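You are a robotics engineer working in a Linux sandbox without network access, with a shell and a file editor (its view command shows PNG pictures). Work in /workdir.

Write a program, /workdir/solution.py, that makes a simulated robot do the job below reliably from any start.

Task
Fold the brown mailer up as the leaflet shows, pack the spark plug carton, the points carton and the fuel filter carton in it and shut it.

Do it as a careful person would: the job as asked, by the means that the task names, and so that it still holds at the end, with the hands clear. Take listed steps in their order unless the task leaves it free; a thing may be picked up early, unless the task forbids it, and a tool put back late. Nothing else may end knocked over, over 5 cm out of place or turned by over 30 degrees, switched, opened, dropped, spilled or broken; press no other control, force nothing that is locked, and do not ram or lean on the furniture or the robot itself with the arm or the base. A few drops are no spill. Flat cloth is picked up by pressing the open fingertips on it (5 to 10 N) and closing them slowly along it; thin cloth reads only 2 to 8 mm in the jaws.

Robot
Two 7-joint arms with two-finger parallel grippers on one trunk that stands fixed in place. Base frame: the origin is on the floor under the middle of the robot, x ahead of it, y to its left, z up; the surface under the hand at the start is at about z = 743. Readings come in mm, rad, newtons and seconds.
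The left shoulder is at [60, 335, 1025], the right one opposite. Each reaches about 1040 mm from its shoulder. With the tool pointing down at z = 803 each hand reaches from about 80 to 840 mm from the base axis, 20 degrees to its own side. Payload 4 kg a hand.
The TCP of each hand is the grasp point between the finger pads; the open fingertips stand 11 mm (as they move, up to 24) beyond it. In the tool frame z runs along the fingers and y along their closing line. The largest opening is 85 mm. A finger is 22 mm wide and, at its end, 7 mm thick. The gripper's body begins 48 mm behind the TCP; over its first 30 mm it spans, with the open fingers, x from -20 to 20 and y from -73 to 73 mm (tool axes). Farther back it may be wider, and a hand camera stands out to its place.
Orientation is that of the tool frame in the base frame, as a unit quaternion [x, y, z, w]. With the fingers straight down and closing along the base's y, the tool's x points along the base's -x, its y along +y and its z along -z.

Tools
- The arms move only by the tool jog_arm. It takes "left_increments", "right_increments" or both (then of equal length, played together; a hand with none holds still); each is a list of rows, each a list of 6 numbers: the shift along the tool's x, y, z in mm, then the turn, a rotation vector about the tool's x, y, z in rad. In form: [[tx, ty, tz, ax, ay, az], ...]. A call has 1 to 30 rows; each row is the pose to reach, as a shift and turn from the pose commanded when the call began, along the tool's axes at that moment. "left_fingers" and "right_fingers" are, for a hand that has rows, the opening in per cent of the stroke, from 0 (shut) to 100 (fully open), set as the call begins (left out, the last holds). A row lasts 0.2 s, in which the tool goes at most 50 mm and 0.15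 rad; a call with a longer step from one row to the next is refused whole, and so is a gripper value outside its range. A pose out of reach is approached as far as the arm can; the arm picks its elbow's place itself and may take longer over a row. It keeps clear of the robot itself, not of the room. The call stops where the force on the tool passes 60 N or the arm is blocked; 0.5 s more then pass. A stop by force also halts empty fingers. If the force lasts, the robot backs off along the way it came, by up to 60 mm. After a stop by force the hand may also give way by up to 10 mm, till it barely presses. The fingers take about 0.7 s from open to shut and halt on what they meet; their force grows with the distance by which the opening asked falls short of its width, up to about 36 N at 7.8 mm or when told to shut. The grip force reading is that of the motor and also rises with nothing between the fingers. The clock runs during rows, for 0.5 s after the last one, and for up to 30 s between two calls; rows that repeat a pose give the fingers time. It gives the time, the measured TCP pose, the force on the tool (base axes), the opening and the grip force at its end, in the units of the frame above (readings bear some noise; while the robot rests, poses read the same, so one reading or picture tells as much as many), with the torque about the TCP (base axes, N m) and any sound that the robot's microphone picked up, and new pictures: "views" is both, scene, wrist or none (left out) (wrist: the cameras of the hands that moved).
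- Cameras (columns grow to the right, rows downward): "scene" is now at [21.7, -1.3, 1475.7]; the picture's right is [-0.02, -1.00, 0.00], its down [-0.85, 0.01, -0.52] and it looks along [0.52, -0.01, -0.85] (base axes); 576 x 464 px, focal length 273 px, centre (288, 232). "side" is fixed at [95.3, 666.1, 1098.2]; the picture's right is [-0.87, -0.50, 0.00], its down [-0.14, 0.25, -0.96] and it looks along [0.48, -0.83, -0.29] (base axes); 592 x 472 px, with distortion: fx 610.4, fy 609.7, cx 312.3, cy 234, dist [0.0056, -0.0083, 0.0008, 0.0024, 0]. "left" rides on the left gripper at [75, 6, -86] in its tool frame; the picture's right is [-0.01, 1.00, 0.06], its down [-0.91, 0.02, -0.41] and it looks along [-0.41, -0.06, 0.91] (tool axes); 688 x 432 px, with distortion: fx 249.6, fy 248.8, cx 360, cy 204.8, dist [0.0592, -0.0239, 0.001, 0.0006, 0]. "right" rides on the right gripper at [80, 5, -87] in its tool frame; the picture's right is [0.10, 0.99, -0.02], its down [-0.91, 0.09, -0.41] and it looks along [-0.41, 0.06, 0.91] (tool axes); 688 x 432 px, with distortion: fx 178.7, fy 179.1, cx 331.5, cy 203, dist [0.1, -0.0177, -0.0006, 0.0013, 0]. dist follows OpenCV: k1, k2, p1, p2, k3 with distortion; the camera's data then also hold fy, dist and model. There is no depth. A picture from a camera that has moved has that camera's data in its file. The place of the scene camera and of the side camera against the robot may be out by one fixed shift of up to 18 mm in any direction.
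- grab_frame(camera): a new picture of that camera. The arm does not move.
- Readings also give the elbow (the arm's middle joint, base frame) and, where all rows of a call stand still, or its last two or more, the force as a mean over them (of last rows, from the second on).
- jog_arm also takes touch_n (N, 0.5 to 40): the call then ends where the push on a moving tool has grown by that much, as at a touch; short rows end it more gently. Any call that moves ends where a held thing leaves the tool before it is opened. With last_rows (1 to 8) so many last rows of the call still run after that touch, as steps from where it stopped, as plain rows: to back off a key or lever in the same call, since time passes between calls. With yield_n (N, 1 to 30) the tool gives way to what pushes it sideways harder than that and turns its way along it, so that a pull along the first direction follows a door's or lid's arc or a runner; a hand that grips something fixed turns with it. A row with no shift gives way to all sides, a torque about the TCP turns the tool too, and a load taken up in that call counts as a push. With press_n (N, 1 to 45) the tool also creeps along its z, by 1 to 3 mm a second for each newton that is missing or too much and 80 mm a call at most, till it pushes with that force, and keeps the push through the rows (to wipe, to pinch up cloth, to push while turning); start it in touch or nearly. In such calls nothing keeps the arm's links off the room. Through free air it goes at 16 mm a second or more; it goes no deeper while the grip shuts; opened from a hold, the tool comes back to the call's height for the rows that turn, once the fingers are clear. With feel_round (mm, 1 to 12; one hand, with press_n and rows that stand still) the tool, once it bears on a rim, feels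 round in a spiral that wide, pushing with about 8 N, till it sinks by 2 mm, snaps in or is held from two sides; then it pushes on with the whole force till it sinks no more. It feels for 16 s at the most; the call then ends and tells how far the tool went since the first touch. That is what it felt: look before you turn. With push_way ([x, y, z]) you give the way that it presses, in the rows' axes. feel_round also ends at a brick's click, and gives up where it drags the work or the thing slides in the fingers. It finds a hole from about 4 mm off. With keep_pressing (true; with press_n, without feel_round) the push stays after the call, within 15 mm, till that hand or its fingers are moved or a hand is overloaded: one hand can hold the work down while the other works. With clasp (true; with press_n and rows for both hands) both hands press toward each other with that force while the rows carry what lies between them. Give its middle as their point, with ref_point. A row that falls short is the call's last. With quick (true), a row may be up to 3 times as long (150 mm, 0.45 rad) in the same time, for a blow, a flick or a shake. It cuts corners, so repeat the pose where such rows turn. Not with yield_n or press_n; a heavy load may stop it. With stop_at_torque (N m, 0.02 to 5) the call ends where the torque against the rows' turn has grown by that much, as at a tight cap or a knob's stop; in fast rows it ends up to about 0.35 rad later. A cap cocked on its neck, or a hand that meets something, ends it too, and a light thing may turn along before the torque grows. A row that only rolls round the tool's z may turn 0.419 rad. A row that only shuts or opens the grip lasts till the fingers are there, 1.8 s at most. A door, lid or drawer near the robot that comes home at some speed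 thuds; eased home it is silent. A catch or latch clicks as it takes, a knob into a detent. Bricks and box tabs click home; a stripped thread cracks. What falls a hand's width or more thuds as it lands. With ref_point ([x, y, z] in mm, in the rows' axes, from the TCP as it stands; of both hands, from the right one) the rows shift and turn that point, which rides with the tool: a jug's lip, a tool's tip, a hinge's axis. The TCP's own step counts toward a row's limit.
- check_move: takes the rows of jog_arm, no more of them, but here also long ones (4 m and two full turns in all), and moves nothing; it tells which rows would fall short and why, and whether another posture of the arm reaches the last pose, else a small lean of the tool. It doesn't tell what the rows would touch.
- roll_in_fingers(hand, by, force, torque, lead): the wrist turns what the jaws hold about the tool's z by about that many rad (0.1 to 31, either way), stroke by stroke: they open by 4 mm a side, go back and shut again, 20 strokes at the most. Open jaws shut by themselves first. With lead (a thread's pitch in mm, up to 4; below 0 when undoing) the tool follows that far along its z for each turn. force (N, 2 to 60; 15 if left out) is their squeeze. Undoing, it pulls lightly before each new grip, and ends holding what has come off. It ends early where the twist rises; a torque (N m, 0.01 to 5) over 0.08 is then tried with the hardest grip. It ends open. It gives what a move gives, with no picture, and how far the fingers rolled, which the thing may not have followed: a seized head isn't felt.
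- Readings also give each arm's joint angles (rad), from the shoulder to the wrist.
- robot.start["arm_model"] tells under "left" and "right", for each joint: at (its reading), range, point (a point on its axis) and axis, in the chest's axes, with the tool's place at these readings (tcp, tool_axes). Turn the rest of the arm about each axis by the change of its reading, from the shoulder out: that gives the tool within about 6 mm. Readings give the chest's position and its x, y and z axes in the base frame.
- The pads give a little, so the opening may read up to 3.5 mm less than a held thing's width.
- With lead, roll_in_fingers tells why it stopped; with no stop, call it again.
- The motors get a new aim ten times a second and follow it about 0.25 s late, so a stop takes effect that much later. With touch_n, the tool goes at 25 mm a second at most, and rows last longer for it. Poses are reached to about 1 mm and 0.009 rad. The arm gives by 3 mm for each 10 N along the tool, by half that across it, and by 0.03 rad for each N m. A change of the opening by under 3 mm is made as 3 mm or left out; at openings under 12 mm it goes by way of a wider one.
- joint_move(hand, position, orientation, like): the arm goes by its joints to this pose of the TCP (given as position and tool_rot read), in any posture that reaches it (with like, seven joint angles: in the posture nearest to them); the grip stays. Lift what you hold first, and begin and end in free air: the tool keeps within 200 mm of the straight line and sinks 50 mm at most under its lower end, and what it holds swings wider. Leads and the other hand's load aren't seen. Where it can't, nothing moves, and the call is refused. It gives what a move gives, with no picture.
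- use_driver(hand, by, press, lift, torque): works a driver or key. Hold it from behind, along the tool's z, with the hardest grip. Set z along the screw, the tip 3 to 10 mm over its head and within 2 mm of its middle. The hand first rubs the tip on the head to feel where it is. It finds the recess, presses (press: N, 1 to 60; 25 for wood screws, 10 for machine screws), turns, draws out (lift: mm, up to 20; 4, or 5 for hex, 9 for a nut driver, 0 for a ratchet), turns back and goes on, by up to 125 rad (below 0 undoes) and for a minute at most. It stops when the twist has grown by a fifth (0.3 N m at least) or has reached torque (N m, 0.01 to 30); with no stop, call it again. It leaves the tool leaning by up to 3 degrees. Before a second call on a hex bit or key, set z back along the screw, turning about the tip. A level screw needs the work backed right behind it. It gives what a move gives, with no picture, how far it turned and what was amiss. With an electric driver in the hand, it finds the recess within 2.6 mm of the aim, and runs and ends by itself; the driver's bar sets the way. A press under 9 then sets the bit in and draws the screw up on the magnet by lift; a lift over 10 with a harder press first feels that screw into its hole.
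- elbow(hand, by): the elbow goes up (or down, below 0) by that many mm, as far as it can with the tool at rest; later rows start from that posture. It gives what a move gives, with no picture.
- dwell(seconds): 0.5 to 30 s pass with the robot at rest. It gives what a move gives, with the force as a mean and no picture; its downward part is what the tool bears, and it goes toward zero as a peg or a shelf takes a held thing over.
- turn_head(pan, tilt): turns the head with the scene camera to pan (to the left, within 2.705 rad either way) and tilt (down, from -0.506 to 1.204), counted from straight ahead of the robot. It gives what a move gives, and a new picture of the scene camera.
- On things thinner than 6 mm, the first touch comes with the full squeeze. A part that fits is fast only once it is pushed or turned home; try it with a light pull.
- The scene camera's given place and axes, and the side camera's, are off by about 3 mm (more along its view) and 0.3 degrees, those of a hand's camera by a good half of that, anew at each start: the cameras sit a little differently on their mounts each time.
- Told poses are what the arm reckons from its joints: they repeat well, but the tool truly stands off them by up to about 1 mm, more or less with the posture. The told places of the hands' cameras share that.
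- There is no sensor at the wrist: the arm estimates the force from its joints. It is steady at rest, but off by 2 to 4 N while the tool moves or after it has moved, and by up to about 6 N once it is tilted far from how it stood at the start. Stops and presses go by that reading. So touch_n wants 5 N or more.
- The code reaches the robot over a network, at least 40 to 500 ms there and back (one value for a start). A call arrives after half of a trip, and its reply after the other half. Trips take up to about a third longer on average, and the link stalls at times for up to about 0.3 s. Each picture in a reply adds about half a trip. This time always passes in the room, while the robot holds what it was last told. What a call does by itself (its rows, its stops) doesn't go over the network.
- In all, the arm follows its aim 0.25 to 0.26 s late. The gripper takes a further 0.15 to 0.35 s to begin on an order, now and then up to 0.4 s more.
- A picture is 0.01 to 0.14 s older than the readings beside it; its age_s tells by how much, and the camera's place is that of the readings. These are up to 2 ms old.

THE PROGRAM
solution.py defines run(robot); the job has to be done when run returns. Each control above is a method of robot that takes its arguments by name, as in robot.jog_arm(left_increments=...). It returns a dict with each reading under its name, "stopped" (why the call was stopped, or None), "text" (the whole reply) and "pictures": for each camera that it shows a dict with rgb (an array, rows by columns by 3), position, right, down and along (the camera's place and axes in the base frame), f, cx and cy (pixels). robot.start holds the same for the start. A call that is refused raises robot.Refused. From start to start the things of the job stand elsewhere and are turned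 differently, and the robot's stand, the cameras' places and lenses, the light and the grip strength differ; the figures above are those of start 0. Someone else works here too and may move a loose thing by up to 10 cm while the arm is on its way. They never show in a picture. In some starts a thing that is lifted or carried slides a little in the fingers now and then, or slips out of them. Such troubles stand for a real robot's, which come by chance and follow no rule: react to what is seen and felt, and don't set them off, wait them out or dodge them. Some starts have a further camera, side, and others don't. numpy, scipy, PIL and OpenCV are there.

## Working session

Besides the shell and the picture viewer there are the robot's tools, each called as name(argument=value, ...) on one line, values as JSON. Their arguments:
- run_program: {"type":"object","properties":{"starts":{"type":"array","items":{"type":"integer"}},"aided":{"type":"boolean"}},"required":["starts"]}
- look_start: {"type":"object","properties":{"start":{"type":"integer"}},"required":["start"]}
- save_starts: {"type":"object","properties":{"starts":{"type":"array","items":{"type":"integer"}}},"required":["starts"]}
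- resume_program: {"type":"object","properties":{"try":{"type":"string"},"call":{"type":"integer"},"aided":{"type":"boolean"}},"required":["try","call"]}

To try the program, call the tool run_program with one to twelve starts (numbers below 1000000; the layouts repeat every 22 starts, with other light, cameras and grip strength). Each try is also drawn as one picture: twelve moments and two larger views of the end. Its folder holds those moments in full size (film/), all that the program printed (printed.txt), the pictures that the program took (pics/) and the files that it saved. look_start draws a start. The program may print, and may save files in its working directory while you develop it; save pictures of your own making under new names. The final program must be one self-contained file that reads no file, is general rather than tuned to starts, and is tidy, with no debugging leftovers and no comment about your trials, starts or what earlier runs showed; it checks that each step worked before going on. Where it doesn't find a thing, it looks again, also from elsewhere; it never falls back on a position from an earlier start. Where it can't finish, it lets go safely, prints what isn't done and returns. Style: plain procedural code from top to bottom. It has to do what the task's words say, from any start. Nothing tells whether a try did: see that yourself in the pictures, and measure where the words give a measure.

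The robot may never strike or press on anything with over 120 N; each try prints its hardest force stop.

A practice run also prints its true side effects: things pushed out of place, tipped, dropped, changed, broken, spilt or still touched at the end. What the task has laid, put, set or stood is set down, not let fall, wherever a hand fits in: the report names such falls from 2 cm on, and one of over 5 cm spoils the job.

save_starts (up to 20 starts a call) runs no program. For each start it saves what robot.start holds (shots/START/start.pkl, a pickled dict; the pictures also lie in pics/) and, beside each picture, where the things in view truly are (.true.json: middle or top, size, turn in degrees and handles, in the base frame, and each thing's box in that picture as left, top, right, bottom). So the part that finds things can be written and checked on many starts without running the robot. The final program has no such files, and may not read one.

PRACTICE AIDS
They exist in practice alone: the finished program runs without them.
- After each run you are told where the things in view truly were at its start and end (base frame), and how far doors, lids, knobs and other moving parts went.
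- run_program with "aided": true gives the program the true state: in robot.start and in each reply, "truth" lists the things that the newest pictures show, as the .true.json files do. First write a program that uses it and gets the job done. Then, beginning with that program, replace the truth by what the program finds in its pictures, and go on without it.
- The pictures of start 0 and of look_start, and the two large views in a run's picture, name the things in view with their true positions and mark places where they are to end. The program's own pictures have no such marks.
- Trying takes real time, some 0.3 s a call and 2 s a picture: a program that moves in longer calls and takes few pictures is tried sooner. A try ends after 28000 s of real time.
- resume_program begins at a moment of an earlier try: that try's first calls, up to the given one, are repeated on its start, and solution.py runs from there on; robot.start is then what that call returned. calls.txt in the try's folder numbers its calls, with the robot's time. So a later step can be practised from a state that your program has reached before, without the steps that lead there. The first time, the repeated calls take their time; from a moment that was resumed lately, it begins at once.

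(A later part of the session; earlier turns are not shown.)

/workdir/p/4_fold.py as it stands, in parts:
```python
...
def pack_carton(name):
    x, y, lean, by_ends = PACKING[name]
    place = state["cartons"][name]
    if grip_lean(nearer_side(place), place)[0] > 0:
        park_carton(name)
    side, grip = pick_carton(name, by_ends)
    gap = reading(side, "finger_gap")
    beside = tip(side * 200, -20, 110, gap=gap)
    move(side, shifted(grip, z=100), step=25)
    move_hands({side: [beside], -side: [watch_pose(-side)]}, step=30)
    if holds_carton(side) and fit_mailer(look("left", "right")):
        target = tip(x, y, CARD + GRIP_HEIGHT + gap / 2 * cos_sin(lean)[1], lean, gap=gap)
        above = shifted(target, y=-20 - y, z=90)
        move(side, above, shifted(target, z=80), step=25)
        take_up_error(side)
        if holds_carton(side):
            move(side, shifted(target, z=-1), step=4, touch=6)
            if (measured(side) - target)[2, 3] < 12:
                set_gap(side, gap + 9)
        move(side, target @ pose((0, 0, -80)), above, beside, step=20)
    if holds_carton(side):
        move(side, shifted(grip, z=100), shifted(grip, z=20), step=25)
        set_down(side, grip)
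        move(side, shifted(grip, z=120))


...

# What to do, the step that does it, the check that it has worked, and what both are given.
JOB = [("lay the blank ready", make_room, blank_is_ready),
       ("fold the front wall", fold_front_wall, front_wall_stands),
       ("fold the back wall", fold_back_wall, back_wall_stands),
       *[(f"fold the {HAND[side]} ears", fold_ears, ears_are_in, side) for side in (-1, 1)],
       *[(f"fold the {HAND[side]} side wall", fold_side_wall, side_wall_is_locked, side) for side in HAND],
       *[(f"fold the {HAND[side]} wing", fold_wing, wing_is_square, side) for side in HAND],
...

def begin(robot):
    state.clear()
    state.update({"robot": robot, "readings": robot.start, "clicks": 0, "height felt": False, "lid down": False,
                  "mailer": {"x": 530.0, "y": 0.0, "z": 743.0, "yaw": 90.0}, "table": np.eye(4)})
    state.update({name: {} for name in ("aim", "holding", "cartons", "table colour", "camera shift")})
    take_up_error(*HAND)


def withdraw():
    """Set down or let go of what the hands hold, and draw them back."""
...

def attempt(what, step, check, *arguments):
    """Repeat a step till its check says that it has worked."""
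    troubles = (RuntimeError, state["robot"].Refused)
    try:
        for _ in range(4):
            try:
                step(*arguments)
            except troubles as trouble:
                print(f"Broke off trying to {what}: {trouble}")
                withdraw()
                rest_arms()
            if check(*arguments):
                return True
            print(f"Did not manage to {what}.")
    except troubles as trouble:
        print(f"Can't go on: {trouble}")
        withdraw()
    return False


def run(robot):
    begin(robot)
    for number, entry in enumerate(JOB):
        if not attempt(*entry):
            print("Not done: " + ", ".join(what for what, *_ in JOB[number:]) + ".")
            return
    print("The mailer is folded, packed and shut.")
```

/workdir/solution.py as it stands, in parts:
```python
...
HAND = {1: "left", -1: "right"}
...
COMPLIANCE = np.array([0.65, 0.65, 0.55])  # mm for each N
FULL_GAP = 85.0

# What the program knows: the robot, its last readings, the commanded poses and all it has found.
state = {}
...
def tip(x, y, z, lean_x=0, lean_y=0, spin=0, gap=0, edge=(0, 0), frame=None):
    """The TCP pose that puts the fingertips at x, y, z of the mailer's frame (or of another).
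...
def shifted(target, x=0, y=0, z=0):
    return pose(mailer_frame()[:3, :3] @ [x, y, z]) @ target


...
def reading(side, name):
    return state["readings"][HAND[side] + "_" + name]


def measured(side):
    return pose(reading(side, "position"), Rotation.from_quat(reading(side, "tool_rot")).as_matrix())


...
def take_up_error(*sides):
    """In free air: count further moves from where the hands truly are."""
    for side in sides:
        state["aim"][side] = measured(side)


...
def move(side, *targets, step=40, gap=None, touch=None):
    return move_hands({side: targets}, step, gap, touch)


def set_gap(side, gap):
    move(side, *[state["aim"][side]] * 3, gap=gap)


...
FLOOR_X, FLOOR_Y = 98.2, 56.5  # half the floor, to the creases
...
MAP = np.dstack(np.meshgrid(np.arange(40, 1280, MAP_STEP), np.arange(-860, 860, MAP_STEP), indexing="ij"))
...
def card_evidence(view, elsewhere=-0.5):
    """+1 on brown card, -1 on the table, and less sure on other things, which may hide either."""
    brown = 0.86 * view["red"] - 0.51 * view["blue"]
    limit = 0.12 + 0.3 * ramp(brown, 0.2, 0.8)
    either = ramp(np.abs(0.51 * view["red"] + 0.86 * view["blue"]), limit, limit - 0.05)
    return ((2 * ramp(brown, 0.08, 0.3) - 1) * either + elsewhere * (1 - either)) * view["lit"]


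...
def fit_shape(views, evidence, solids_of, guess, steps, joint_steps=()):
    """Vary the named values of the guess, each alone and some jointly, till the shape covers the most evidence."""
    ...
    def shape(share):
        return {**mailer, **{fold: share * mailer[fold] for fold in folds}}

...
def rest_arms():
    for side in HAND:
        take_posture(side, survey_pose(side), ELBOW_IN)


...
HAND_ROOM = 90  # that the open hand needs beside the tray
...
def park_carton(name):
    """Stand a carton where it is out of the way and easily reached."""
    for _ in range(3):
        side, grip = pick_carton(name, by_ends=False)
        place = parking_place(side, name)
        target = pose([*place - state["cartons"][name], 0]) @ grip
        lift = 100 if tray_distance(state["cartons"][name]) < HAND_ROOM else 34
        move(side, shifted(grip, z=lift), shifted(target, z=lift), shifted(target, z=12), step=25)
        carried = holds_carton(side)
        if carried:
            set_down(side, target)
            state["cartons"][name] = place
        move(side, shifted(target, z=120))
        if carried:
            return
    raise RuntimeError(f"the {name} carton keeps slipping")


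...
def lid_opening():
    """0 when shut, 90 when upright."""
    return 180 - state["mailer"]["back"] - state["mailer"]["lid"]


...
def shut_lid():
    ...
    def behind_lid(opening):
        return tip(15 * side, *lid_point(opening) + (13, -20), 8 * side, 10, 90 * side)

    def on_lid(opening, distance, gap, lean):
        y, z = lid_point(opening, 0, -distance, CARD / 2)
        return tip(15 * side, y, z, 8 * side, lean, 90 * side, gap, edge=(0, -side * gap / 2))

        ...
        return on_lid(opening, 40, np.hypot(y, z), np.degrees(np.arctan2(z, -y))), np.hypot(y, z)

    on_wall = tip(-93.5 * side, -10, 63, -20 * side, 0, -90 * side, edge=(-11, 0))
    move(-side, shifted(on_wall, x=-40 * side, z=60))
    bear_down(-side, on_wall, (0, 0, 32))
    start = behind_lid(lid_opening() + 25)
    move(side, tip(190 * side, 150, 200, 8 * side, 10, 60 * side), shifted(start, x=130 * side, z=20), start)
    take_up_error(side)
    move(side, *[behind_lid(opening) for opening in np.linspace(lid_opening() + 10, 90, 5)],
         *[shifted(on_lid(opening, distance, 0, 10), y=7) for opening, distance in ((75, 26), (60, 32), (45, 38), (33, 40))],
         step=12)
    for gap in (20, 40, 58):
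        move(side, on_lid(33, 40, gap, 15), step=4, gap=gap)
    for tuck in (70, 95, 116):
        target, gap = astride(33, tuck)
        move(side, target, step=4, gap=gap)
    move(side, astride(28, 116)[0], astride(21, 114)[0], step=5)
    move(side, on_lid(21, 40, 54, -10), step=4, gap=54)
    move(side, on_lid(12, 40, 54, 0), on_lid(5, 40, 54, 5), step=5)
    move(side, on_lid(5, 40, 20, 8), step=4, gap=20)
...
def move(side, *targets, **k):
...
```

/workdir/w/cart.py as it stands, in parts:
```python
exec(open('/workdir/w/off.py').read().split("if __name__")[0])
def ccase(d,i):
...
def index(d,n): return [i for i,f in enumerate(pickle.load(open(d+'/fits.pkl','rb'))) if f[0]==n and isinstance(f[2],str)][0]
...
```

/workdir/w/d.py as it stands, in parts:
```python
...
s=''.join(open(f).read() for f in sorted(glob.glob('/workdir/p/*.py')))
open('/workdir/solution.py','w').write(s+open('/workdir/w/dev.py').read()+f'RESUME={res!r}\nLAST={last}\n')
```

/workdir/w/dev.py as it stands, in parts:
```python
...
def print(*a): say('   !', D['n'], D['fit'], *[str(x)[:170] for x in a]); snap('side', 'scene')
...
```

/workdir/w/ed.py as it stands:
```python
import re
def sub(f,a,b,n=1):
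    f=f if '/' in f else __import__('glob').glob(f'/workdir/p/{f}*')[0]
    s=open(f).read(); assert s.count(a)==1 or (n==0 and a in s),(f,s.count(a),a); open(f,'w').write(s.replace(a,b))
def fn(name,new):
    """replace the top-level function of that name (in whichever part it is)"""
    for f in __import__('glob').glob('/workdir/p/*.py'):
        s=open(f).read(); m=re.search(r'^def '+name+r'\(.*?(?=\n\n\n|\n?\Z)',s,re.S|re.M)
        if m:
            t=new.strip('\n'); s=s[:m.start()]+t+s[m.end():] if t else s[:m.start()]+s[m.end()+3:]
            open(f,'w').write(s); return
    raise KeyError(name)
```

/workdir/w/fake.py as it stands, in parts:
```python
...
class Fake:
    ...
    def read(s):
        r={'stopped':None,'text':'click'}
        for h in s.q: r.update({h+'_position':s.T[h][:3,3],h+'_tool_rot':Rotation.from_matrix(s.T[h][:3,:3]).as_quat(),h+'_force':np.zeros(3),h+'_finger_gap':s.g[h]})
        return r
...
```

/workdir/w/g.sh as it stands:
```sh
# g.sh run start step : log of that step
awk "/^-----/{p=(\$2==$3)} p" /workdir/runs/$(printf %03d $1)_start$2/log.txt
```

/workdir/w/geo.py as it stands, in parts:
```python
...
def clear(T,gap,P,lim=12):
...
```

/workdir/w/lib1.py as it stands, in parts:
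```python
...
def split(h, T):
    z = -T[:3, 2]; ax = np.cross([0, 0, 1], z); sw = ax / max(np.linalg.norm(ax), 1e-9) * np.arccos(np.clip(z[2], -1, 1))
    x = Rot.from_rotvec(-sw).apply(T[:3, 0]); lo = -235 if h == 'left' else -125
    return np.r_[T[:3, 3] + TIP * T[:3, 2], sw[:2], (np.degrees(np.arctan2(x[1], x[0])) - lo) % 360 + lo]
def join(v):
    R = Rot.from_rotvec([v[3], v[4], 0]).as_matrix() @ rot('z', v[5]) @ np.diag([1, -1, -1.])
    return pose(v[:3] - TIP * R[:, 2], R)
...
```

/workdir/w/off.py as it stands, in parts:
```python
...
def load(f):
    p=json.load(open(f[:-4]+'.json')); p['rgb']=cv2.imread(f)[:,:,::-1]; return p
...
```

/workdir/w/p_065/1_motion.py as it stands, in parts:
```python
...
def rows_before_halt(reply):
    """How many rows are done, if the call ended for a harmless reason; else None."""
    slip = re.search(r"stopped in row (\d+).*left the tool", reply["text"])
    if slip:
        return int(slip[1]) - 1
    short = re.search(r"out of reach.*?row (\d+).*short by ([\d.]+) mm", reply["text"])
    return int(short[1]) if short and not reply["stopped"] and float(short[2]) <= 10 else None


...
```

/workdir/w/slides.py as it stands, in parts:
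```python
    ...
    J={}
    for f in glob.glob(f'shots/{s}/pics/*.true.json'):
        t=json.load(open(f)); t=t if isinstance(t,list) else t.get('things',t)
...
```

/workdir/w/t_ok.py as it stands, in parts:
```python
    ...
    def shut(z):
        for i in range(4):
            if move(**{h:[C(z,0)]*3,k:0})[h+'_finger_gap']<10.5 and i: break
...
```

```bash
cd /workdir && for d in runs/06[2-6]*; do grep -E -B1 -A1 "pack_cart.* [lr]\([-0-9]+,[-0-9]+,(13|1[6-9]|2[0-9])\).*TOUCH" $d/log.txt | sed -E "s/^/$(basename $d | sed s/start//) /; s/pack_cart:[0-9]+ //; s/stopped in row//; s/\((left|right) hand\)//" | cut -c1-170; done; sh w/g.sh 65 19 0 | sed -n '/^28 /,/^40 /p' | cut -c1-150
```

```text
062_3 433 r(15,-20,85) F(0,1,0) g74/20  f[553,40,833,90,1]
062_3 434 r(15,-21,28) F(2,1,2) g74/19  17 : TOUCH f[553,40,776,90,0]
062_3 435 r(-198,-19,101) F(1,2,-2) g74/19  f[550,-173,849,90,1]
062_3 --
062_3 462 r(16,-19,85) F(1,1,-1) g74/19  f[552,41,834,90,0]
062_3 463 r(16,-21,27) F(2,0,2) g74/19  16 : TOUCH f[553,40,776,90,0]
062_3 464 r(-199,-21,102) F(1,2,1) g74/19  f[551,-174,850,90,0]
062_3 --
062_3 490 r(17,-20,84) F(0,2,1) g74/10  f[552,41,832,90,0]
062_3 491 r(16,-21,27) F(1,0,1) g74/10  17 : TOUCH f[553,40,776,89,0]
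062_3 492 r(-199,-20,102) F(2,2,2) g74/10  f[550,-174,851,90,0]
062_3 --
062_3 519 r(17,-21,85) F(1,1,1) g74/20  f[554,41,833,89,1]
062_3 520 r(16,-21,28) F(2,2,3) g74/20  17 : TOUCH f[553,40,776,89,0]
062_3 521 r(-200,-22,102) F(2,1,1) g74/20  f[552,-176,850,90,1]
063_11 417 r(-56,3,95) F(-1,0,0) g24/20  s[538,-31,832,-175,12]
063_11 418 r(-55,3,18) F(0,1,1) g24/20  21 : TOUCH s[538,-31,756,-175,12]
063_11 419 r(-55,3,18) F(-1,1,0) g33/0  s[538,-33,754,-175,0]
063_15 455 r(-55,4,94) F(1,-1,-1) g26/9  s[514,28,845,2,12]
063_15 456 r(-55,3,17) F(1,0,-1) g26/9  21 : TOUCH [522,80,748,88,0] s[515,29,770,1,13]
063_15 457 r(-55,3,18) F(1,1,0) g36/0  s[514,27,762,2,0]
065_18 468 l(16,26,88) F(0,-2,-3) g57/10  p[507,36,824,-85,0]
065_18 469 l(16,26,13) F(0,0,-2) g57/11  21 : TOUCH p[507,36,749,-85,0]
065_18 470 l(16,26,13) F(0,0,-2) g66/0  
065_25 438 r(-54,3,93) F(-1,-1,0) g25/15  s[531,-31,822,-179,12]
065_25 439 r(-55,3,24) F(0,0,0) g25/15  20 : TOUCH s[530,-32,753,-179,11]
065_25 440 r(-55,3,24) F(0,-1,0) g34/0  s[530,-35,751,-179,0]
066_34 509 r(16,26,88) F(0,-1,1) g51/20  p[505,4,833,-95,6]
066_34 510 r(15,26,13) F(0,2,4) g51/20  21 : TOUCH p[505,4,758,-95,6]
066_34 511 r(15,26,13) F(0,2,4) g60/0  p[505,4,756,-95,0]
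066_63 550 l(15,27,86) F(1,-2,-4) g54/13  p[518,69,828,90,0]
066_63 551 l(17,26,13) F(-1,-1,-4) g54/13  20 : TOUCH p[519,71,755,90,0]
066_63 552 l(17,26,13) F(-1,-1,-3) g63/0  p[520,71,748,92,0]
```

```bash
cd /workdir && grep -B5 -A9 "^30 pick" runs/065_start19/log.txt | cut -c1-150; sh w/g.sh 65 25 10 | grep -E "pick_c|pack_c" | cut -c1-150
```

```text
25 hover_ove:700 r(-280,52,117) F(1,0,0) g85/0  
   carton fuel filter err(0.0,0.0,-0.5) size 71.2,38.4 / [69.0, 35.0, 25.0]
27 hover_ove:700 r(-296,42,62) F(2,-1,1) g85/0  
   carton fuel filter err(0.5,0.0,0.2) size 71.2,37.6 / [69.0, 35.0, 25.0]
29 pick_cart:760 r(-295,14,34) F(1,-1,1) g58/0  f[643,-257,745,163,0]
30 pick_cart:762 r(-293,14,23) F(1,0,1) g58/0 stopped in row 5 (right hand): TOUCH 
31 pick_cart:770 r(-293,14,23) F(1,0,2) g58/0  
32 pick_cart:771 r(-294,15,127) F(1,-1,1) g58/0  
33 hover_ove:699 l(300,74,230) F(1,-2,-1) g32/0 r(-201,59,230) F(2,1,2) g58/0  
34 hover_ove:700 r(-296,41,117) F(1,1,0) g85/0  
   carton fuel filter err(0.0,1.0,-1.0) size 72.4,36.4 / [69.0, 35.0, 25.0]
36 hover_ove:700 r(-255,-1,62) F(3,-1,-1) g85/0  
   carton fuel filter err(0.0,0.5,-1.0) size 71.2,37.6 / [69.0, 35.0, 25.0]
38 pick_cart:760 r(-254,-26,35) F(1,-1,1) g58/0  
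39 pick_cart:762 r(-256,-27,7) F(1,-1,2) g58/0  
428 pick_cart:760 r(-294,-202,37) F(-1,0,1) g47/0  
429 pick_cart:762 r(-293,-199,7) F(-1,0,0) g47/0  
430 pick_cart:764 r(-294,-199,7) F(-1,-1,0) g26/2  s[737,-264,748,-115,0]
431 pick_cart:764 r(-294,-199,7) F(-1,-1,2) g25/9  
432 pick_cart:764 r(-294,-199,7) F(-2,0,4) g25/15  
433 pick_cart:767 r(-294,-199,18) F(-1,0,0) g25/14  
434 pack_cart:1241 r(-293,-199,107) F(-1,-1,-1) g25/16  s[737,-264,835,-115,0]
435 pack_cart:1242 l(179,10,160) F(3,-1,0) r(-199,-19,108) F(0,-1,0) g25/16  s[555,-174,837,-179,0]
438 pack_cart:1246 r(-54,3,93) F(-1,-1,0) g25/15  s[531,-31,822,-179,12]
439 pack_cart:1249 r(-55,3,24) F(0,0,0) g25/15 stopped in row 20 (right hand): TOUCH s[530,-32,753,-179,11]
440 pack_cart:1251 r(-55,3,24) F(0,-1,0) g34/0  s[530,-35,751,-179,0]
441 pack_cart:1252 r(-199,-20,109) F(-1,0,-1) g34/0  
```

```bash
cd /workdir && cat > /tmp/e5.py <<'EOF'
import sys; sys.path.insert(0,'/workdir/w')
from ed import *
fn('set_down','''
def lower(side, target):
    """Lower what the hand holds till it stands. A second touch tells that from a twitch of the force reading."""
    if move(side, shifted(target, z=-1), step=4, touch=6):
        move(side, shifted(target, z=-1), step=4, touch=6)


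def set_down(side, target):
    lower(side, target)
    set_gap(side, reading(side, "finger_gap") + 9)
''')
sub('3','< HAND_ROOM else 34','< HAND_ROOM else 42')
sub('4','''            move(side, shifted(target, z=-1), step=4, touch=6)
            if (measured(side) - target)[2, 3] < 12:
''','''            lower(side, target)
            if (measured(side) - target)[2, 3] < 16:  # higher up it would stand on another carton
''')
s=open('/workdir/p/4_fold.py').read()
a=s.index('# What to do, the step'); b=s.index('def begin(robot)')
open('/workdir/p/4_fold.py','w').write(s[:a]+s[b:])
fn('begin','''
def begin(robot):
    state.clear()
    state.update({"robot": robot, "readings": robot.start, "clicks": 0, "height felt": False, "lid down": False,
                  "mailer": {"x": 0.0, "y": 0.0, "z": ROUGH_TABLE_HEIGHT, "yaw": 0.0}, "table": np.eye(4), "not done": [],
                  "aim": {}, "holding": {}, "cartons": {}, "table colour": {}, "camera shift": {}})
    take_up_error(*HAND)
''')
sub('1','FULL_GAP = 85.0\n','FULL_GAP = 85.0\nROUGH_TABLE_HEIGHT = 743.0  # till it has been seen and felt\n')
fn('attempt','''
def attempt(what, step, check, *arguments):
    """Repeat a step till its check says that it has worked. Tells if it has."""
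    troubles = (RuntimeError, state["robot"].Refused)
    try:
        for _ in range(4):
            try:
                step(*arguments)
            except troubles as trouble:
                print(f"Broke off trying to {what}: {trouble}")
                withdraw()
                rest_arms()
            if check(*arguments):
                return True
            print(f"Did not manage to {what}.")
    except troubles as trouble:
        print(f"Can't go on: {trouble}")
        withdraw()
    return False


def do(what, step, check, *arguments):
    """Once a step has failed, the later ones are only noted as not done."""
    if state["not done"] or not attempt(what, step, check, *arguments):
        state["not done"].append(what)
''')
fn('run','''
def run(robot):
    begin(robot)
    do("lay the blank ready", make_room, blank_is_ready)
    do("fold the front wall", fold_front_wall, front_wall_stands)
    do("fold the back wall", fold_back_wall, back_wall_stands)
    for side in (-1, 1):
        do(f"fold the {HAND[side]} ears", fold_ears, ears_are_in, side)
    for side in (1, -1):
        do(f"fold the {HAND[side]} side wall", fold_side_wall, side_wall_is_locked, side)
    for side in (1, -1):
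        do(f"fold the {HAND[side]} wing", fold_wing, wing_is_square, side)
    do("fold the tuck flap", fold_tuck, tuck_is_bent)
    for name in ("spark plug", "points", "fuel filter"):
        do(f"pack the {name} carton", pack_carton, carton_is_packed, name)
    do("shut the lid", shut_lid, lid_is_shut)
    if state["not done"]:
        print("Not done: " + ", ".join(state["not done"]) + ".")
    else:
        print("The mailer is folded, packed and shut.")
''')
sub('/workdir/w/dev.py','def run(robot):\n','''JOB = []; _b, _p = begin, print
def do(*a): JOB.append(a)
begin = lambda r: state.update({'not done': []}); print = lambda *a: None; run(None); begin, print = _b, _p
def run(robot):
''')
EOF
python /tmp/e5.py
cat p/*.py > solution.py; python - <<'EOF'
import ast,re
s=open('/workdir/solution.py').read(); t=ast.parse(s)
names=[n.name for n in t.body if isinstance(n,ast.FunctionDef)]+[x.id for n in t.body if isinstance(n,ast.Assign) for g in n.targets for x in ast.walk(g) if isinstance(x,ast.Name)]
print('unused',[n for n in names if len(re.findall(r'\b'+n+r'\b',s))<2], 'dups',[n for n in set(names) if names.count(n)>1])
print('long',[(i+1,len(l)) for i,l in enumerate(s.split('\n')) if len(l)>120])
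print([m.group(0) for m in re.finditer(r'.*\n+# -{20}.*',s) if m.group(0).count('\n')!=3], repr(s[-40:]), s.count('\n'))
for f in t.body:
    if isinstance(f,ast.FunctionDef):
        st={x.id for x in ast.walk(f) if isinstance(x,ast.Name) and isinstance(x.ctx,ast.Store)}|{a.arg for a in f.args.args}; ld={x.id for x in ast.walk(f) if isinstance(x,ast.Name) and isinstance(x.ctx,ast.Load)}
        if st-ld-{'_'}: print(f.name,st-ld-{'_'})
EOF
python - <<'EOF'
import json,cv2,numpy as np,glob
T=[]
for n in range(40):
    for f in glob.glob(f'/workdir/shots/{n}/pics/*side.true.json'):
        t=json.load(open(f)); t=t if isinstance(t,list) else t.get('things',t)
        for e in t:
            if isinstance(e,dict) and e.get('name')=='leaflet':
                l,tp,r,b=[int(v) for v in e['box']]; im=cv2.imread(f.replace('.true.json','.png'))[max(tp,0):b,max(l,0):r]
                if im.size: T.append((im.shape[0]*im.shape[1],n,cv2.resize(im,(300,300),interpolation=cv2.INTER_CUBIC)))
T.sort(key=lambda t:-t[0]); print([t[:2] for t in T[:8]])
cv2.imwrite('/workdir/w/leaf_cmp.png',np.vstack([np.hstack([t[2] for t in T[i:i+4]]) for i in (0,4)]))
EOF
```

```text
unused ['run'] dups []
long [(464, 121), (612, 123), (895, 122), (1027, 123), (1068, 124), (1122, 121), (1312, 125), (1357, 122)]
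[] 'he mailer is folded, packed and shut.")\n' 1424
[]Traceback (most recent call last):
  File "<stdin>", line 11, in <module>
    return _nx.concatenate(arrs, 1, dtype=dtype, casting=casting)
           ~~~~~~~~~~~~~~~^^^^^^^^^^^^^^^^^^^^^^^^^^^^^^^^^^^^^^^
ValueError: need at least one array to concatenate
```

```bash
cd /workdir && ls shots/1 shots/1/pics; python - <<'EOF'
import json,glob
f=sorted(glob.glob('/workdir/shots/1/**/*.true.json',recursive=True)); print(f)
for g in f:
    t=json.load(open(g)); print(type(t), [e for e in (t if isinstance(t,list) else t.values()) if 'leaflet' in str(e)][:1].__repr__()[-500:])
EOF
awk 'length>120{print NR": "$0}' solution.py
```

```text
shots/1:
pics
start.pkl

shots/1/pics:
000_left.json
000_left.png
000_left.true.json
000_right.json
000_right.png
000_right.true.json
000_scene.json
000_scene.png
000_scene.true.json
000_side.json
000_side.png
000_side.true.json
['/workdir/shots/1/pics/000_left.true.json', '/workdir/shots/1/pics/000_right.true.json', '/workdir/shots/1/pics/000_scene.true.json', '/workdir/shots/1/pics/000_side.true.json']
<class 'dict'> []
<class 'dict'> []
<class 'dict'> []
<class 'dict'> []
464:             best, found = score, {**mailer, "x": float(MAP[row, column, 0]), "y": float(MAP[row, column, 1]), "yaw": yaw}
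612:     mailer = fit_shape(views, [card_evidence(view, 0) for view in views], mailer_solids, state["mailer"], {"x": 1, "y": 1})
895:     waypoints = [way[0]] + [w for a, b in zip(way, way[1:]) for w in np.linspace(a, b, int(abs(b[2] - a[2]) / 8) + 2)[1:]]
1027:     lift = (219, -55), (217, -25), (212, 5), (203, 40), (188, 75), (165, 110), (135, 143), (100, 170), (55, 190), (10, 197)
1068:         attitude = (side * np.interp(angle, [0, 90, 150], [45, 28, 5]), -end * np.interp(angle, [30, 120, 160], [0, 5, 16]),
1122:         return tip(side * (FLOOR_X + 50 * c + 2 * s), 0, 1.5 + 50 * s - 2 * c, side * lean, gap=46, edge=(0, -23 * side))
1312:          *[shifted(on_lid(opening, distance, 0, 10), y=7) for opening, distance in ((75, 26), (60, 32), (45, 38), (33, 40))],
1357:                   "mailer": {"x": 0.0, "y": 0.0, "z": ROUGH_TABLE_HEIGHT, "yaw": 0.0}, "table": np.eye(4), "not done": [],
```

```bash
cd /workdir && cat > /tmp/e6.py <<'EOF'
import sys; sys.path.insert(0,'/workdir/w')
from ed import *
sub('2','''            best, found = score, {**mailer, "x": float(MAP[row, column, 0]), "y": float(MAP[row, column, 1]), "yaw": yaw}
''','''            x, y = np.float64(MAP[row, column])
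            best, found = score, {**mailer, "x": x, "y": y, "yaw": yaw}
''')
sub('3','''    mailer = fit_shape(views, [card_evidence(view, 0) for view in views], mailer_solids, state["mailer"], {"x": 1, "y": 1})
''','''    evidence = [card_evidence(view, 0) for view in views]
    mailer = fit_shape(views, evidence, mailer_solids, state["mailer"], {"x": 1, "y": 1})
''')
sub('3','''    waypoints = [way[0]] + [w for a, b in zip(way, way[1:]) for w in np.linspace(a, b, int(abs(b[2] - a[2]) / 8) + 2)[1:]]
''','''    waypoints = [way[0]]
    for start, end in zip(way, way[1:]):
        waypoints.extend(np.linspace(start, end, int(abs(end[2] - start[2]) / 8) + 2)[1:])
''')
sub('4','''    lift = (219, -55), (217, -25), (212, 5), (203, 40), (188, 75), (165, 110), (135, 143), (100, 170), (55, 190), (10, 197)
''','''    lift = [(219, -55), (217, -25), (212, 5), (203, 40), (188, 75),
            (165, 110), (135, 143), (100, 170), (55, 190), (10, 197)]
''')
sub('4','''        attitude = (side * np.interp(angle, [0, 90, 150], [45, 28, 5]), -end * np.interp(angle, [30, 120, 160], [0, 5, 16]),
''','''        attitude = (side * np.interp(angle, [0, 90, 150], [45, 28, 5]),
                    -end * np.interp(angle, [30, 120, 160], [0, 5, 16]),
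''')
sub('4','''        return tip(side * (FLOOR_X + 50 * c + 2 * s), 0, 1.5 + 50 * s - 2 * c, side * lean, gap=46, edge=(0, -23 * side))
''','''        x, z = FLOOR_X + 50 * c + 2 * s, 1.5 + 50 * s - 2 * c
        return tip(side * x, 0, z, side * lean, gap=46, edge=(0, -23 * side))
''')
sub('4','''    move(side, *[behind_lid(opening) for opening in np.linspace(lid_opening() + 10, 90, 5)],
         *[shifted(on_lid(opening, distance, 0, 10), y=7) for opening, distance in ((75, 26), (60, 32), (45, 38), (33, 40))],
         step=12)
''','''    swing = [behind_lid(opening) for opening in np.linspace(lid_opening() + 10, 90, 5)]
    for opening, distance in ((75, 26), (60, 32), (45, 38), (33, 40)):
        swing.append(shifted(on_lid(opening, distance, 0, 10), y=7))
    move(side, *swing, step=12)
''')
sub('4','''"table": np.eye(4), "not done": [],
                  "aim": {}, "holding": {}, "cartons": {}, "table colour": {}, "camera shift": {}})''','''"table": np.eye(4),
                  "aim": {}, "holding": {}, "cartons": {}, "table colour": {}, "camera shift": {}, "not done": []})''')
EOF
python /tmp/e6.py; cat p/*.py > solution.py; awk 'length>120' solution.py | wc -l
python - <<'EOF'
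import json,cv2,numpy as np,glob
L={18:(889,38,867),45:(916,25,875),53:(876,-180,867),56:(937,-94,874),60:(826,-136,866),70:(861,81,868),80:(925,-31,872),40:(889,38,867)}
T=[]
for n,c in L.items():
    best=None
    for f in glob.glob(f'/workdir/runs/065_start{n}/pics/*.json'):
        if 'true' in f: continue
        p=json.load(open(f)); A=np.array([p['right'],p['down'],p['along']])
        P=np.array(c)+np.array([(35,170,135),(35,-170,135),(-35,-170,-135),(-35,170,-135)])
        q=(P-p['position'])@A.T
        if q[:,2].min()<20: continue
        u=q[:,:2]/q[:,2:]*p['f']+(p['cx'],p['cy'])
        if u.min()<-10 or u[:,0].max()>2*p['cx'] or u[:,1].max()>2*p['cy']+20: continue
        a=cv2.contourArea(np.float32(u))
        if best is None or a>best[0]: best=(a,f,u)
    if best is None: T.append(np.zeros((300,380,3),np.uint8)); continue
    H=cv2.getPerspectiveTransform(np.float32(best[2]),np.float32([(0,0),(380,0),(380,300),(0,300)]))
    T.append(cv2.warpPerspective(cv2.imread(best[1][:-5]+'.png'),H,(380,300),flags=cv2.INTER_CUBIC)); print(n,int(best[0]),best[1][-14:])
cv2.imwrite('/workdir/w/leaf_cmp.png',np.vstack([np.hstack(T[:4]),np.hstack(T[4:])]))
EOF
```

```text
0
18 8519 596_scene.json
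45 25579 /591_side.json
53 6707 052_scene.json
56 18648 000_right.json
60 21480 /582_side.json
70 21039 /549_side.json
80 24562 /001_left.json
40 11878 /564_side.json
```

View /workdir/w/leaf_cmp.png

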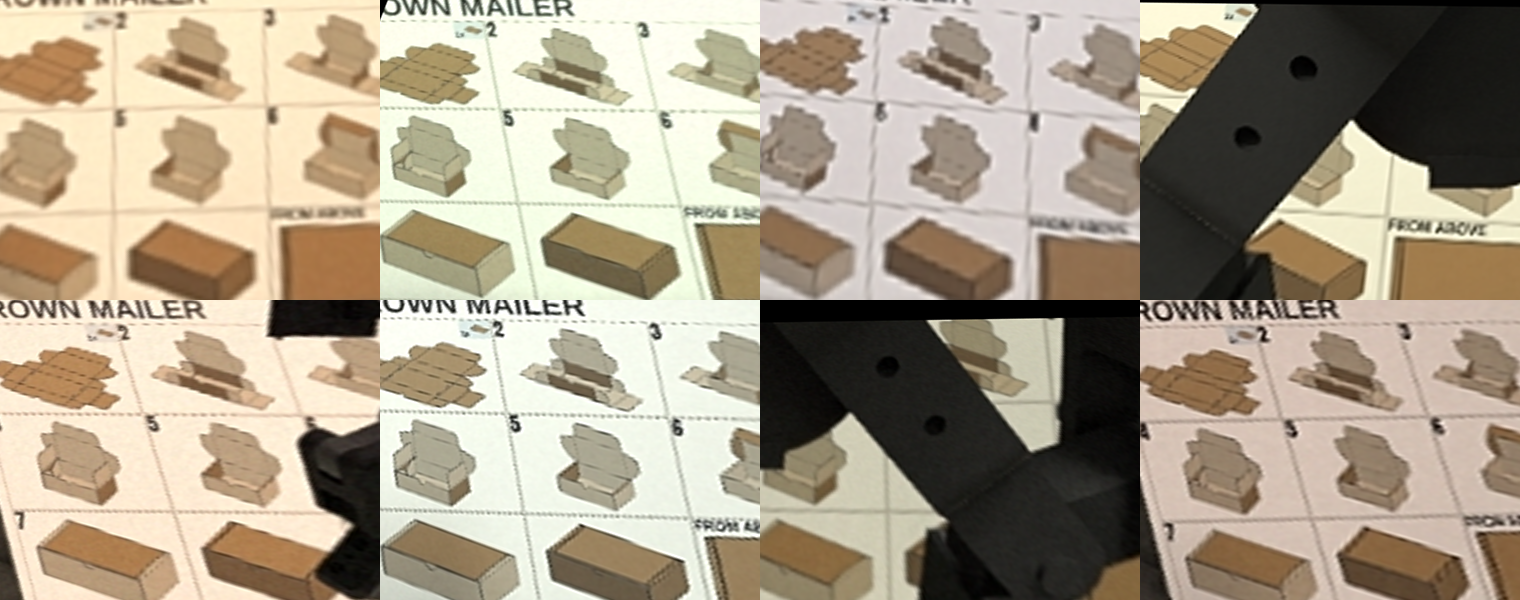

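```bash
cd /workdir && cat p/*.py > solution.py && python -c "
import importlib.util as u;s=u.spec_from_file_location('s','solution.py');m=u.module_from_spec(s);s.loader.exec_module(m);print('ok')" && grep -n -i -E "truth|pickle|open\(|debug|todo|start [0-9]|trial" solution.py | grep -v "trial[ ):]" ; md5sum solution.py; cp solution.py w/final_067.py
```

```text
ok
403:                        best, guess = score, trial
8c427c7ed992fe42de42504fa42b1eeb  solution.py
```

run_program(starts=[100,101,102,103,104,105,106,107,108,109,110,111])

```text
start 100: the program ran to its end; ended at 918 s after 549 calls; force stops 0; side effects: none; picture: runs/067_start100/film.png
truly, at the start (base frame, mm): brown mailer middle [652.0, -52.0, 743.0], turned 60.0 degrees; spark plug carton middle [735.0, -290.0, 753.0], turned 34.0 degrees; brown mailer inside top [649.0, -50.0, 744.0], turned 60.0 degrees; points carton middle [635.0, -404.0, 753.0], turned -71.0 degrees; fuel filter carton middle [539.0, 237.0, 753.0], turned 108.0 degrees; brown mailer right lid wing middle [558.0, 126.0, 743.0], turned to 0.0 degrees (shut 90.0, open 0.0); brown mailer lid middle [505.0, 32.0, 743.0], turned to -0.0 degrees (shut 90.0, open 0.0); brown mailer tuck flap middle [435.0, 72.0, 743.0], turned to -0.0 degrees (shut 90.0, open 0.0); brown mailer right back ear middle [639.0, 93.0, 743.0], turned to 0.0 degrees (shut 90.0, open 0.0); brown mailer left inner wall middle [557.0, -219.0, 743.0], turned to 0.0 degrees (shut 90.0, open 0.0); brown mailer back wall middle [578.0, -10.0, 743.0], turned to -0.0 degrees (shut 90.0, open 0.0); brown mailer left wall top middle [573.0, -191.0, 743.0], turned to 0.0 degrees (shut 90.0, open 0.0); brown mailer left outer wall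 middle [589.0, -163.0, 743.0], turned to -0.0 degrees (shut 90.0, open 0.0); brown mailer left back ear middle [519.0, -114.0, 743.0], turned to 0.0 degrees (shut 90.0, open 0.0); brown mailer right outer wall middle [715.0, 58.0, 743.0], turned to -0.0 degrees (shut 90.0, open 0.0); brown mailer left lid wing middle [450.0, -61.0, 743.0], turned to 0.0 degrees (shut 90.0, open 0.0)
truly, at the end (base frame, mm): brown mailer middle [534.0, -14.0, 743.0], turned 87.0 degrees; spark plug carton middle [530.0, -72.0, 756.0], turned -3.0 degrees; brown mailer inside top [530.0, -14.0, 744.0], turned 87.0 degrees; points carton middle [507.0, 2.0, 756.0], turned -93.0 degrees; fuel filter carton middle [556.0, 1.0, 756.0], turned 88.0 degrees; brown mailer left wall top middle [529.0, -110.0, 801.0], turned to 94.1 degrees (shut 90.0, open 0.0); brown mailer right wall top middle [539.0, 81.0, 801.0], turned to 93.6 degrees (shut 90.0, open 0.0); brown mailer left outer wall middle [528.0, -113.0, 772.0], turned to 89.5 degrees (shut 90.0, open 0.0); brown mailer right outer wall middle [539.0, 84.0, 772.0], turned to 89.5 degrees (shut 90.0, open 0.0); brown mailer left lid wing middle [529.0, -99.0, 778.0], turned to 96.9 degrees (shut 90.0, open 0.0); brown mailer left back ear middle [498.0, -108.0, 770.0], turned to 89.5 degrees (shut 90.0, open 0.0); brown mailer right lid wing middle [538.0, 70.0, 778.0], turned to 97.1 degrees (shut 90.0, open 0.0); brown mailer left inner wall middle [529.0, -106.0, 772.0], turned to 85.1 degrees (shut 90.0, open 0.0); brown mailer right back ear middle [508.0, 82.0, 770.0], turned to 89.5 degrees (shut 90.0, open 0.0); brown mailer right inner wall middle [539.0, 77.0, 772.0], turned to 85.6 degrees (shut 90.0, open 0.0); brown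 mailer left front ear middle [560.0, -111.0, 771.0], turned to 89.5 degrees (shut 90.0, open 0.0)
truly, parts that move: brown mailer right lid wing turns from 90 (shut) to 0 (open) degrees: 0 at the start, -0.2 to 172 on the way, 97.1 at the end; brown mailer lid turns from 90 (shut) to 0 (open) degrees: -0 at the start, -83.3 to 91.4 on the way, 91.4 at the end; brown mailer tuck flap turns from 90 (shut) to 0 (open) degrees: -0 at the start, -1.3 to 114.3 on the way, 88.2 at the end; brown mailer right back ear turns from 90 (shut) to 0 (open) degrees: 0 at the start, -77.9 to 161.5 on the way, 89.5 at the end; brown mailer left inner wall turns from 90 (shut) to 0 (open) degrees: 0 at the start, 0 to 107.9 on the way, 85.1 at the end; brown mailer back wall turns from 90 (shut) to 0 (open) degrees: -0 at the start, -0 to 160.8 on the way, 91 at the end; brown mailer left wall top turns from 90 (shut) to 0 (open) degrees: 0 at the start, 0 to 98.2 on the way, 94.1 at the end; brown mailer left outer wall turns from 90 (shut) to 0 (open) degrees: -0 at the start, -0 to 90.5 on the way, 89.5 at the end
The mailer is folded, packed and shut.

start 101: the program ran to its end; ended at 997 s after 558 calls; force stops 0; side effects: none; picture: runs/067_start101/film.png
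truly, at the start (base frame, mm): brown mailer middle [541.0, -2.0, 746.0], turned -162.0 degrees; spark plug carton middle [672.0, -354.0, 757.0], turned -133.0 degrees; brown mailer inside top [543.0, -5.0, 747.0], turned -162.0 degrees; points carton middle [489.0, -354.0, 756.0], turned 1.0 degrees; fuel filter carton middle [589.0, 348.0, 757.0], turned -150.0 degrees; brown mailer front wall middle [514.0, 79.0, 746.0], turned to 0.0 degrees (shut 90.0, open 0.0); brown mailer left front ear middle [628.0, 116.0, 746.0], turned to -0.0 degrees (shut 90.0, open 0.0); brown mailer right front ear middle [401.0, 40.0, 746.0], turned to -0.0 degrees (shut 90.0, open 0.0); brown mailer left outer wall middle [662.0, 39.0, 746.0], turned to -0.0 degrees (shut 90.0, open 0.0); brown mailer left wall top middle [693.0, 49.0, 746.0], turned to 0.0 degrees (shut 90.0, open 0.0); brown mailer right outer wall middle [420.0, -42.0, 746.0], turned to -0.0 degrees (shut 90.0, open 0.0); brown mailer left inner wall middle [723.0, 59.0, 746.0], turned to 0.0 degrees (shut 90.0, open 0.0); brown mailer right lid wing middle [493.0, -197.0, 746.0], turned to 0.0 degrees (shut 90.0, open 0.0); brown mailer right wall top middle [390.0, -52.0, 746.0], turned to -0.0 degrees (shut 90.0, open 0.0); brown mailer back wall middle [569.0, -83.0, 746.0], turned to -0.0 degrees (shut 90.0, open 0.0); brown mailer left back ear middle [682.0, -44.0, 746.0], turned to 0.0 degrees (shut 90.0, open 0.0)
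truly, at the end (base frame, mm): brown mailer middle [527.0, 14.0, 746.0], turned 94.0 degrees; spark plug carton middle [527.0, -43.0, 760.0], turned -176.0 degrees; brown mailer inside top [523.0, 14.0, 747.0], turned 94.0 degrees; points carton middle [499.0, 28.0, 759.0], turned 94.0 degrees; fuel filter carton middle [547.0, 31.0, 760.0], turned -85.0 degrees; brown mailer left wall top middle [534.0, -81.0, 804.0], turned to 93.5 degrees (shut 90.0, open 0.0); brown mailer right wall top middle [519.0, 109.0, 804.0], turned to 92.9 degrees (shut 90.0, open 0.0); brown mailer left outer wall middle [534.0, -84.0, 775.0], turned to 89.5 degrees (shut 90.0, open 0.0); brown mailer right outer wall middle [519.0, 112.0, 775.0], turned to 89.5 degrees (shut 90.0, open 0.0); brown mailer left lid wing middle [533.0, -71.0, 780.0], turned to 95.8 degrees (shut 90.0, open 0.0); brown mailer left back ear middle [503.0, -83.0, 773.0], turned to 89.5 degrees (shut 90.0, open 0.0); brown mailer left inner wall middle [534.0, -77.0, 775.0], turned to 85.7 degrees (shut 90.0, open 0.0); brown mailer right lid wing middle [520.0, 99.0, 780.0], turned to 95.8 degrees (shut 90.0, open 0.0); brown mailer right back ear middle [488.0, 107.0, 773.0], turned to 89.5 degrees (shut 90.0, open 0.0); brown mailer right inner wall middle [520.0, 105.0, 775.0], turned to 86.4 degrees (shut 90.0, open 0.0); brown mailer left front ear middle [566.0, -78.0, 774.0], turned to 89.5 degrees (shut 90.0, open 0.0)
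truly, parts that move: brown mailer front wall turns from 90 (shut) to 0 (open) degrees: 0 at the start, 0 to 160.7 on the way, 89.2 at the end; brown mailer left front ear turns from 90 (shut) to 0 (open) degrees: -0 at the start, -77.2 to 159 on the way, 89.5 at the end; brown mailer right front ear turns from 90 (shut) to 0 (open) degrees: -0 at the start, -77.2 to 161.2 on the way, 89.5 at the end; brown mailer left outer wall turns from 90 (shut) to 0 (open) degrees: -0 at the start, -0 to 90.5 on the way, 89.5 at the end; brown mailer left wall top turns from 90 (shut) to 0 (open) degrees: 0 at the start, 0 to 98.4 on the way, 93.5 at the end; brown mailer right outer wall turns from 90 (shut) to 0 (open) degrees: -0 at the start, -0 to 90.5 on the way, 89.5 at the end; brown mailer left inner wall turns from 90 (shut) to 0 (open) degrees: 0 at the start, 0 to 108.2 on the way, 85.7 at the end; brown mailer right lid wing turns from 90 (shut) to 0 (open) degrees: 0 at the start, -0.5 to 172 on the way, 95.8 at the end
The mailer is folded, packed and shut.

start 102: the program ran to its end; ended at 986 s after 583 calls; force stops 0; side effects: none; picture: runs/067_start102/film.png
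truly, at the start (base frame, mm): brown mailer middle [575.0, -9.0, 741.0], turned -53.0 degrees; spark plug carton middle [439.0, -237.0, 752.0], turned -61.0 degrees; brown mailer inside top [578.0, -7.0, 743.0], turned -53.0 degrees; points carton middle [597.0, 291.0, 751.0], turned 27.0 degrees; fuel filter carton middle [637.0, -341.0, 753.0], turned -105.0 degrees; brown mailer left inner wall middle [459.0, 144.0, 741.0], turned to 0.0 degrees (shut 90.0, open 0.0); brown mailer left wall top middle [478.0, 119.0, 741.0], turned to 0.0 degrees (shut 90.0, open 0.0); brown mailer left back ear middle [570.0, 137.0, 741.0], turned to 0.0 degrees (shut 90.0, open 0.0); brown mailer left outer wall middle [498.0, 93.0, 741.0], turned to -0.0 degrees (shut 90.0, open 0.0); brown mailer left lid wing middle [646.0, 180.0, 741.0], turned to 0.0 degrees (shut 90.0, open 0.0); brown mailer left front ear middle [435.0, 36.0, 741.0], turned to -0.0 degrees (shut 90.0, open 0.0); brown mailer back wall middle [643.0, 43.0, 741.0], turned to -0.0 degrees (shut 90.0, open 0.0); brown mailer lid middle [710.0, 93.0, 741.0], turned to -0.0 degrees (shut 90.0, open 0.0); brown mailer front wall middle [507.0, -60.0, 741.0], turned to 0.0 degrees (shut 90.0, open 0.0); brown mailer right front ear middle [580.0, -155.0, 741.0], turned to -0.0 degrees (shut 90.0, open 0.0); brown mailer tuck flap middle [774.0, 142.0, 741.0], turned to -0.0 degrees (shut 90.0, open 0.0)
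truly, at the end (base frame, mm): brown mailer middle [536.0, -18.0, 741.0], turned 86.0 degrees; spark plug carton middle [529.0, -75.0, 755.0], turned -4.0 degrees; brown mailer inside top [532.0, -18.0, 743.0], turned 86.0 degrees; points carton middle [513.0, 0.0, 754.0], turned 85.0 degrees; fuel filter carton middle [560.0, -5.0, 756.0], turned -94.0 degrees; brown mailer right wall top middle [543.0, 77.0, 799.0], turned to 93.7 degrees (shut 90.0, open 0.0); brown mailer left wall top middle [529.0, -113.0, 799.0], turned to 93.7 degrees (shut 90.0, open 0.0); brown mailer right outer wall middle [543.0, 80.0, 771.0], turned to 89.5 degrees (shut 90.0, open 0.0); brown mailer left outer wall middle [529.0, -116.0, 771.0], turned to 89.5 degrees (shut 90.0, open 0.0); brown mailer right lid wing middle [542.0, 66.0, 776.0], turned to 97.9 degrees (shut 90.0, open 0.0); brown mailer left lid wing middle [530.0, -102.0, 776.0], turned to 97.9 degrees (shut 90.0, open 0.0); brown mailer right back ear middle [512.0, 79.0, 768.0], turned to 89.5 degrees (shut 90.0, open 0.0); brown mailer right inner wall middle [543.0, 73.0, 770.0], turned to 85.6 degrees (shut 90.0, open 0.0); brown mailer left back ear middle [499.0, -111.0, 768.0], turned to 89.5 degrees (shut 90.0, open 0.0); brown mailer left inner wall middle [530.0, -109.0, 770.0], turned to 85.6 degrees (shut 90.0, open 0.0); brown mailer right front ear middle [575.0, 75.0, 769.0], turned to 89.5 degrees (shut 90.0, open 0.0)
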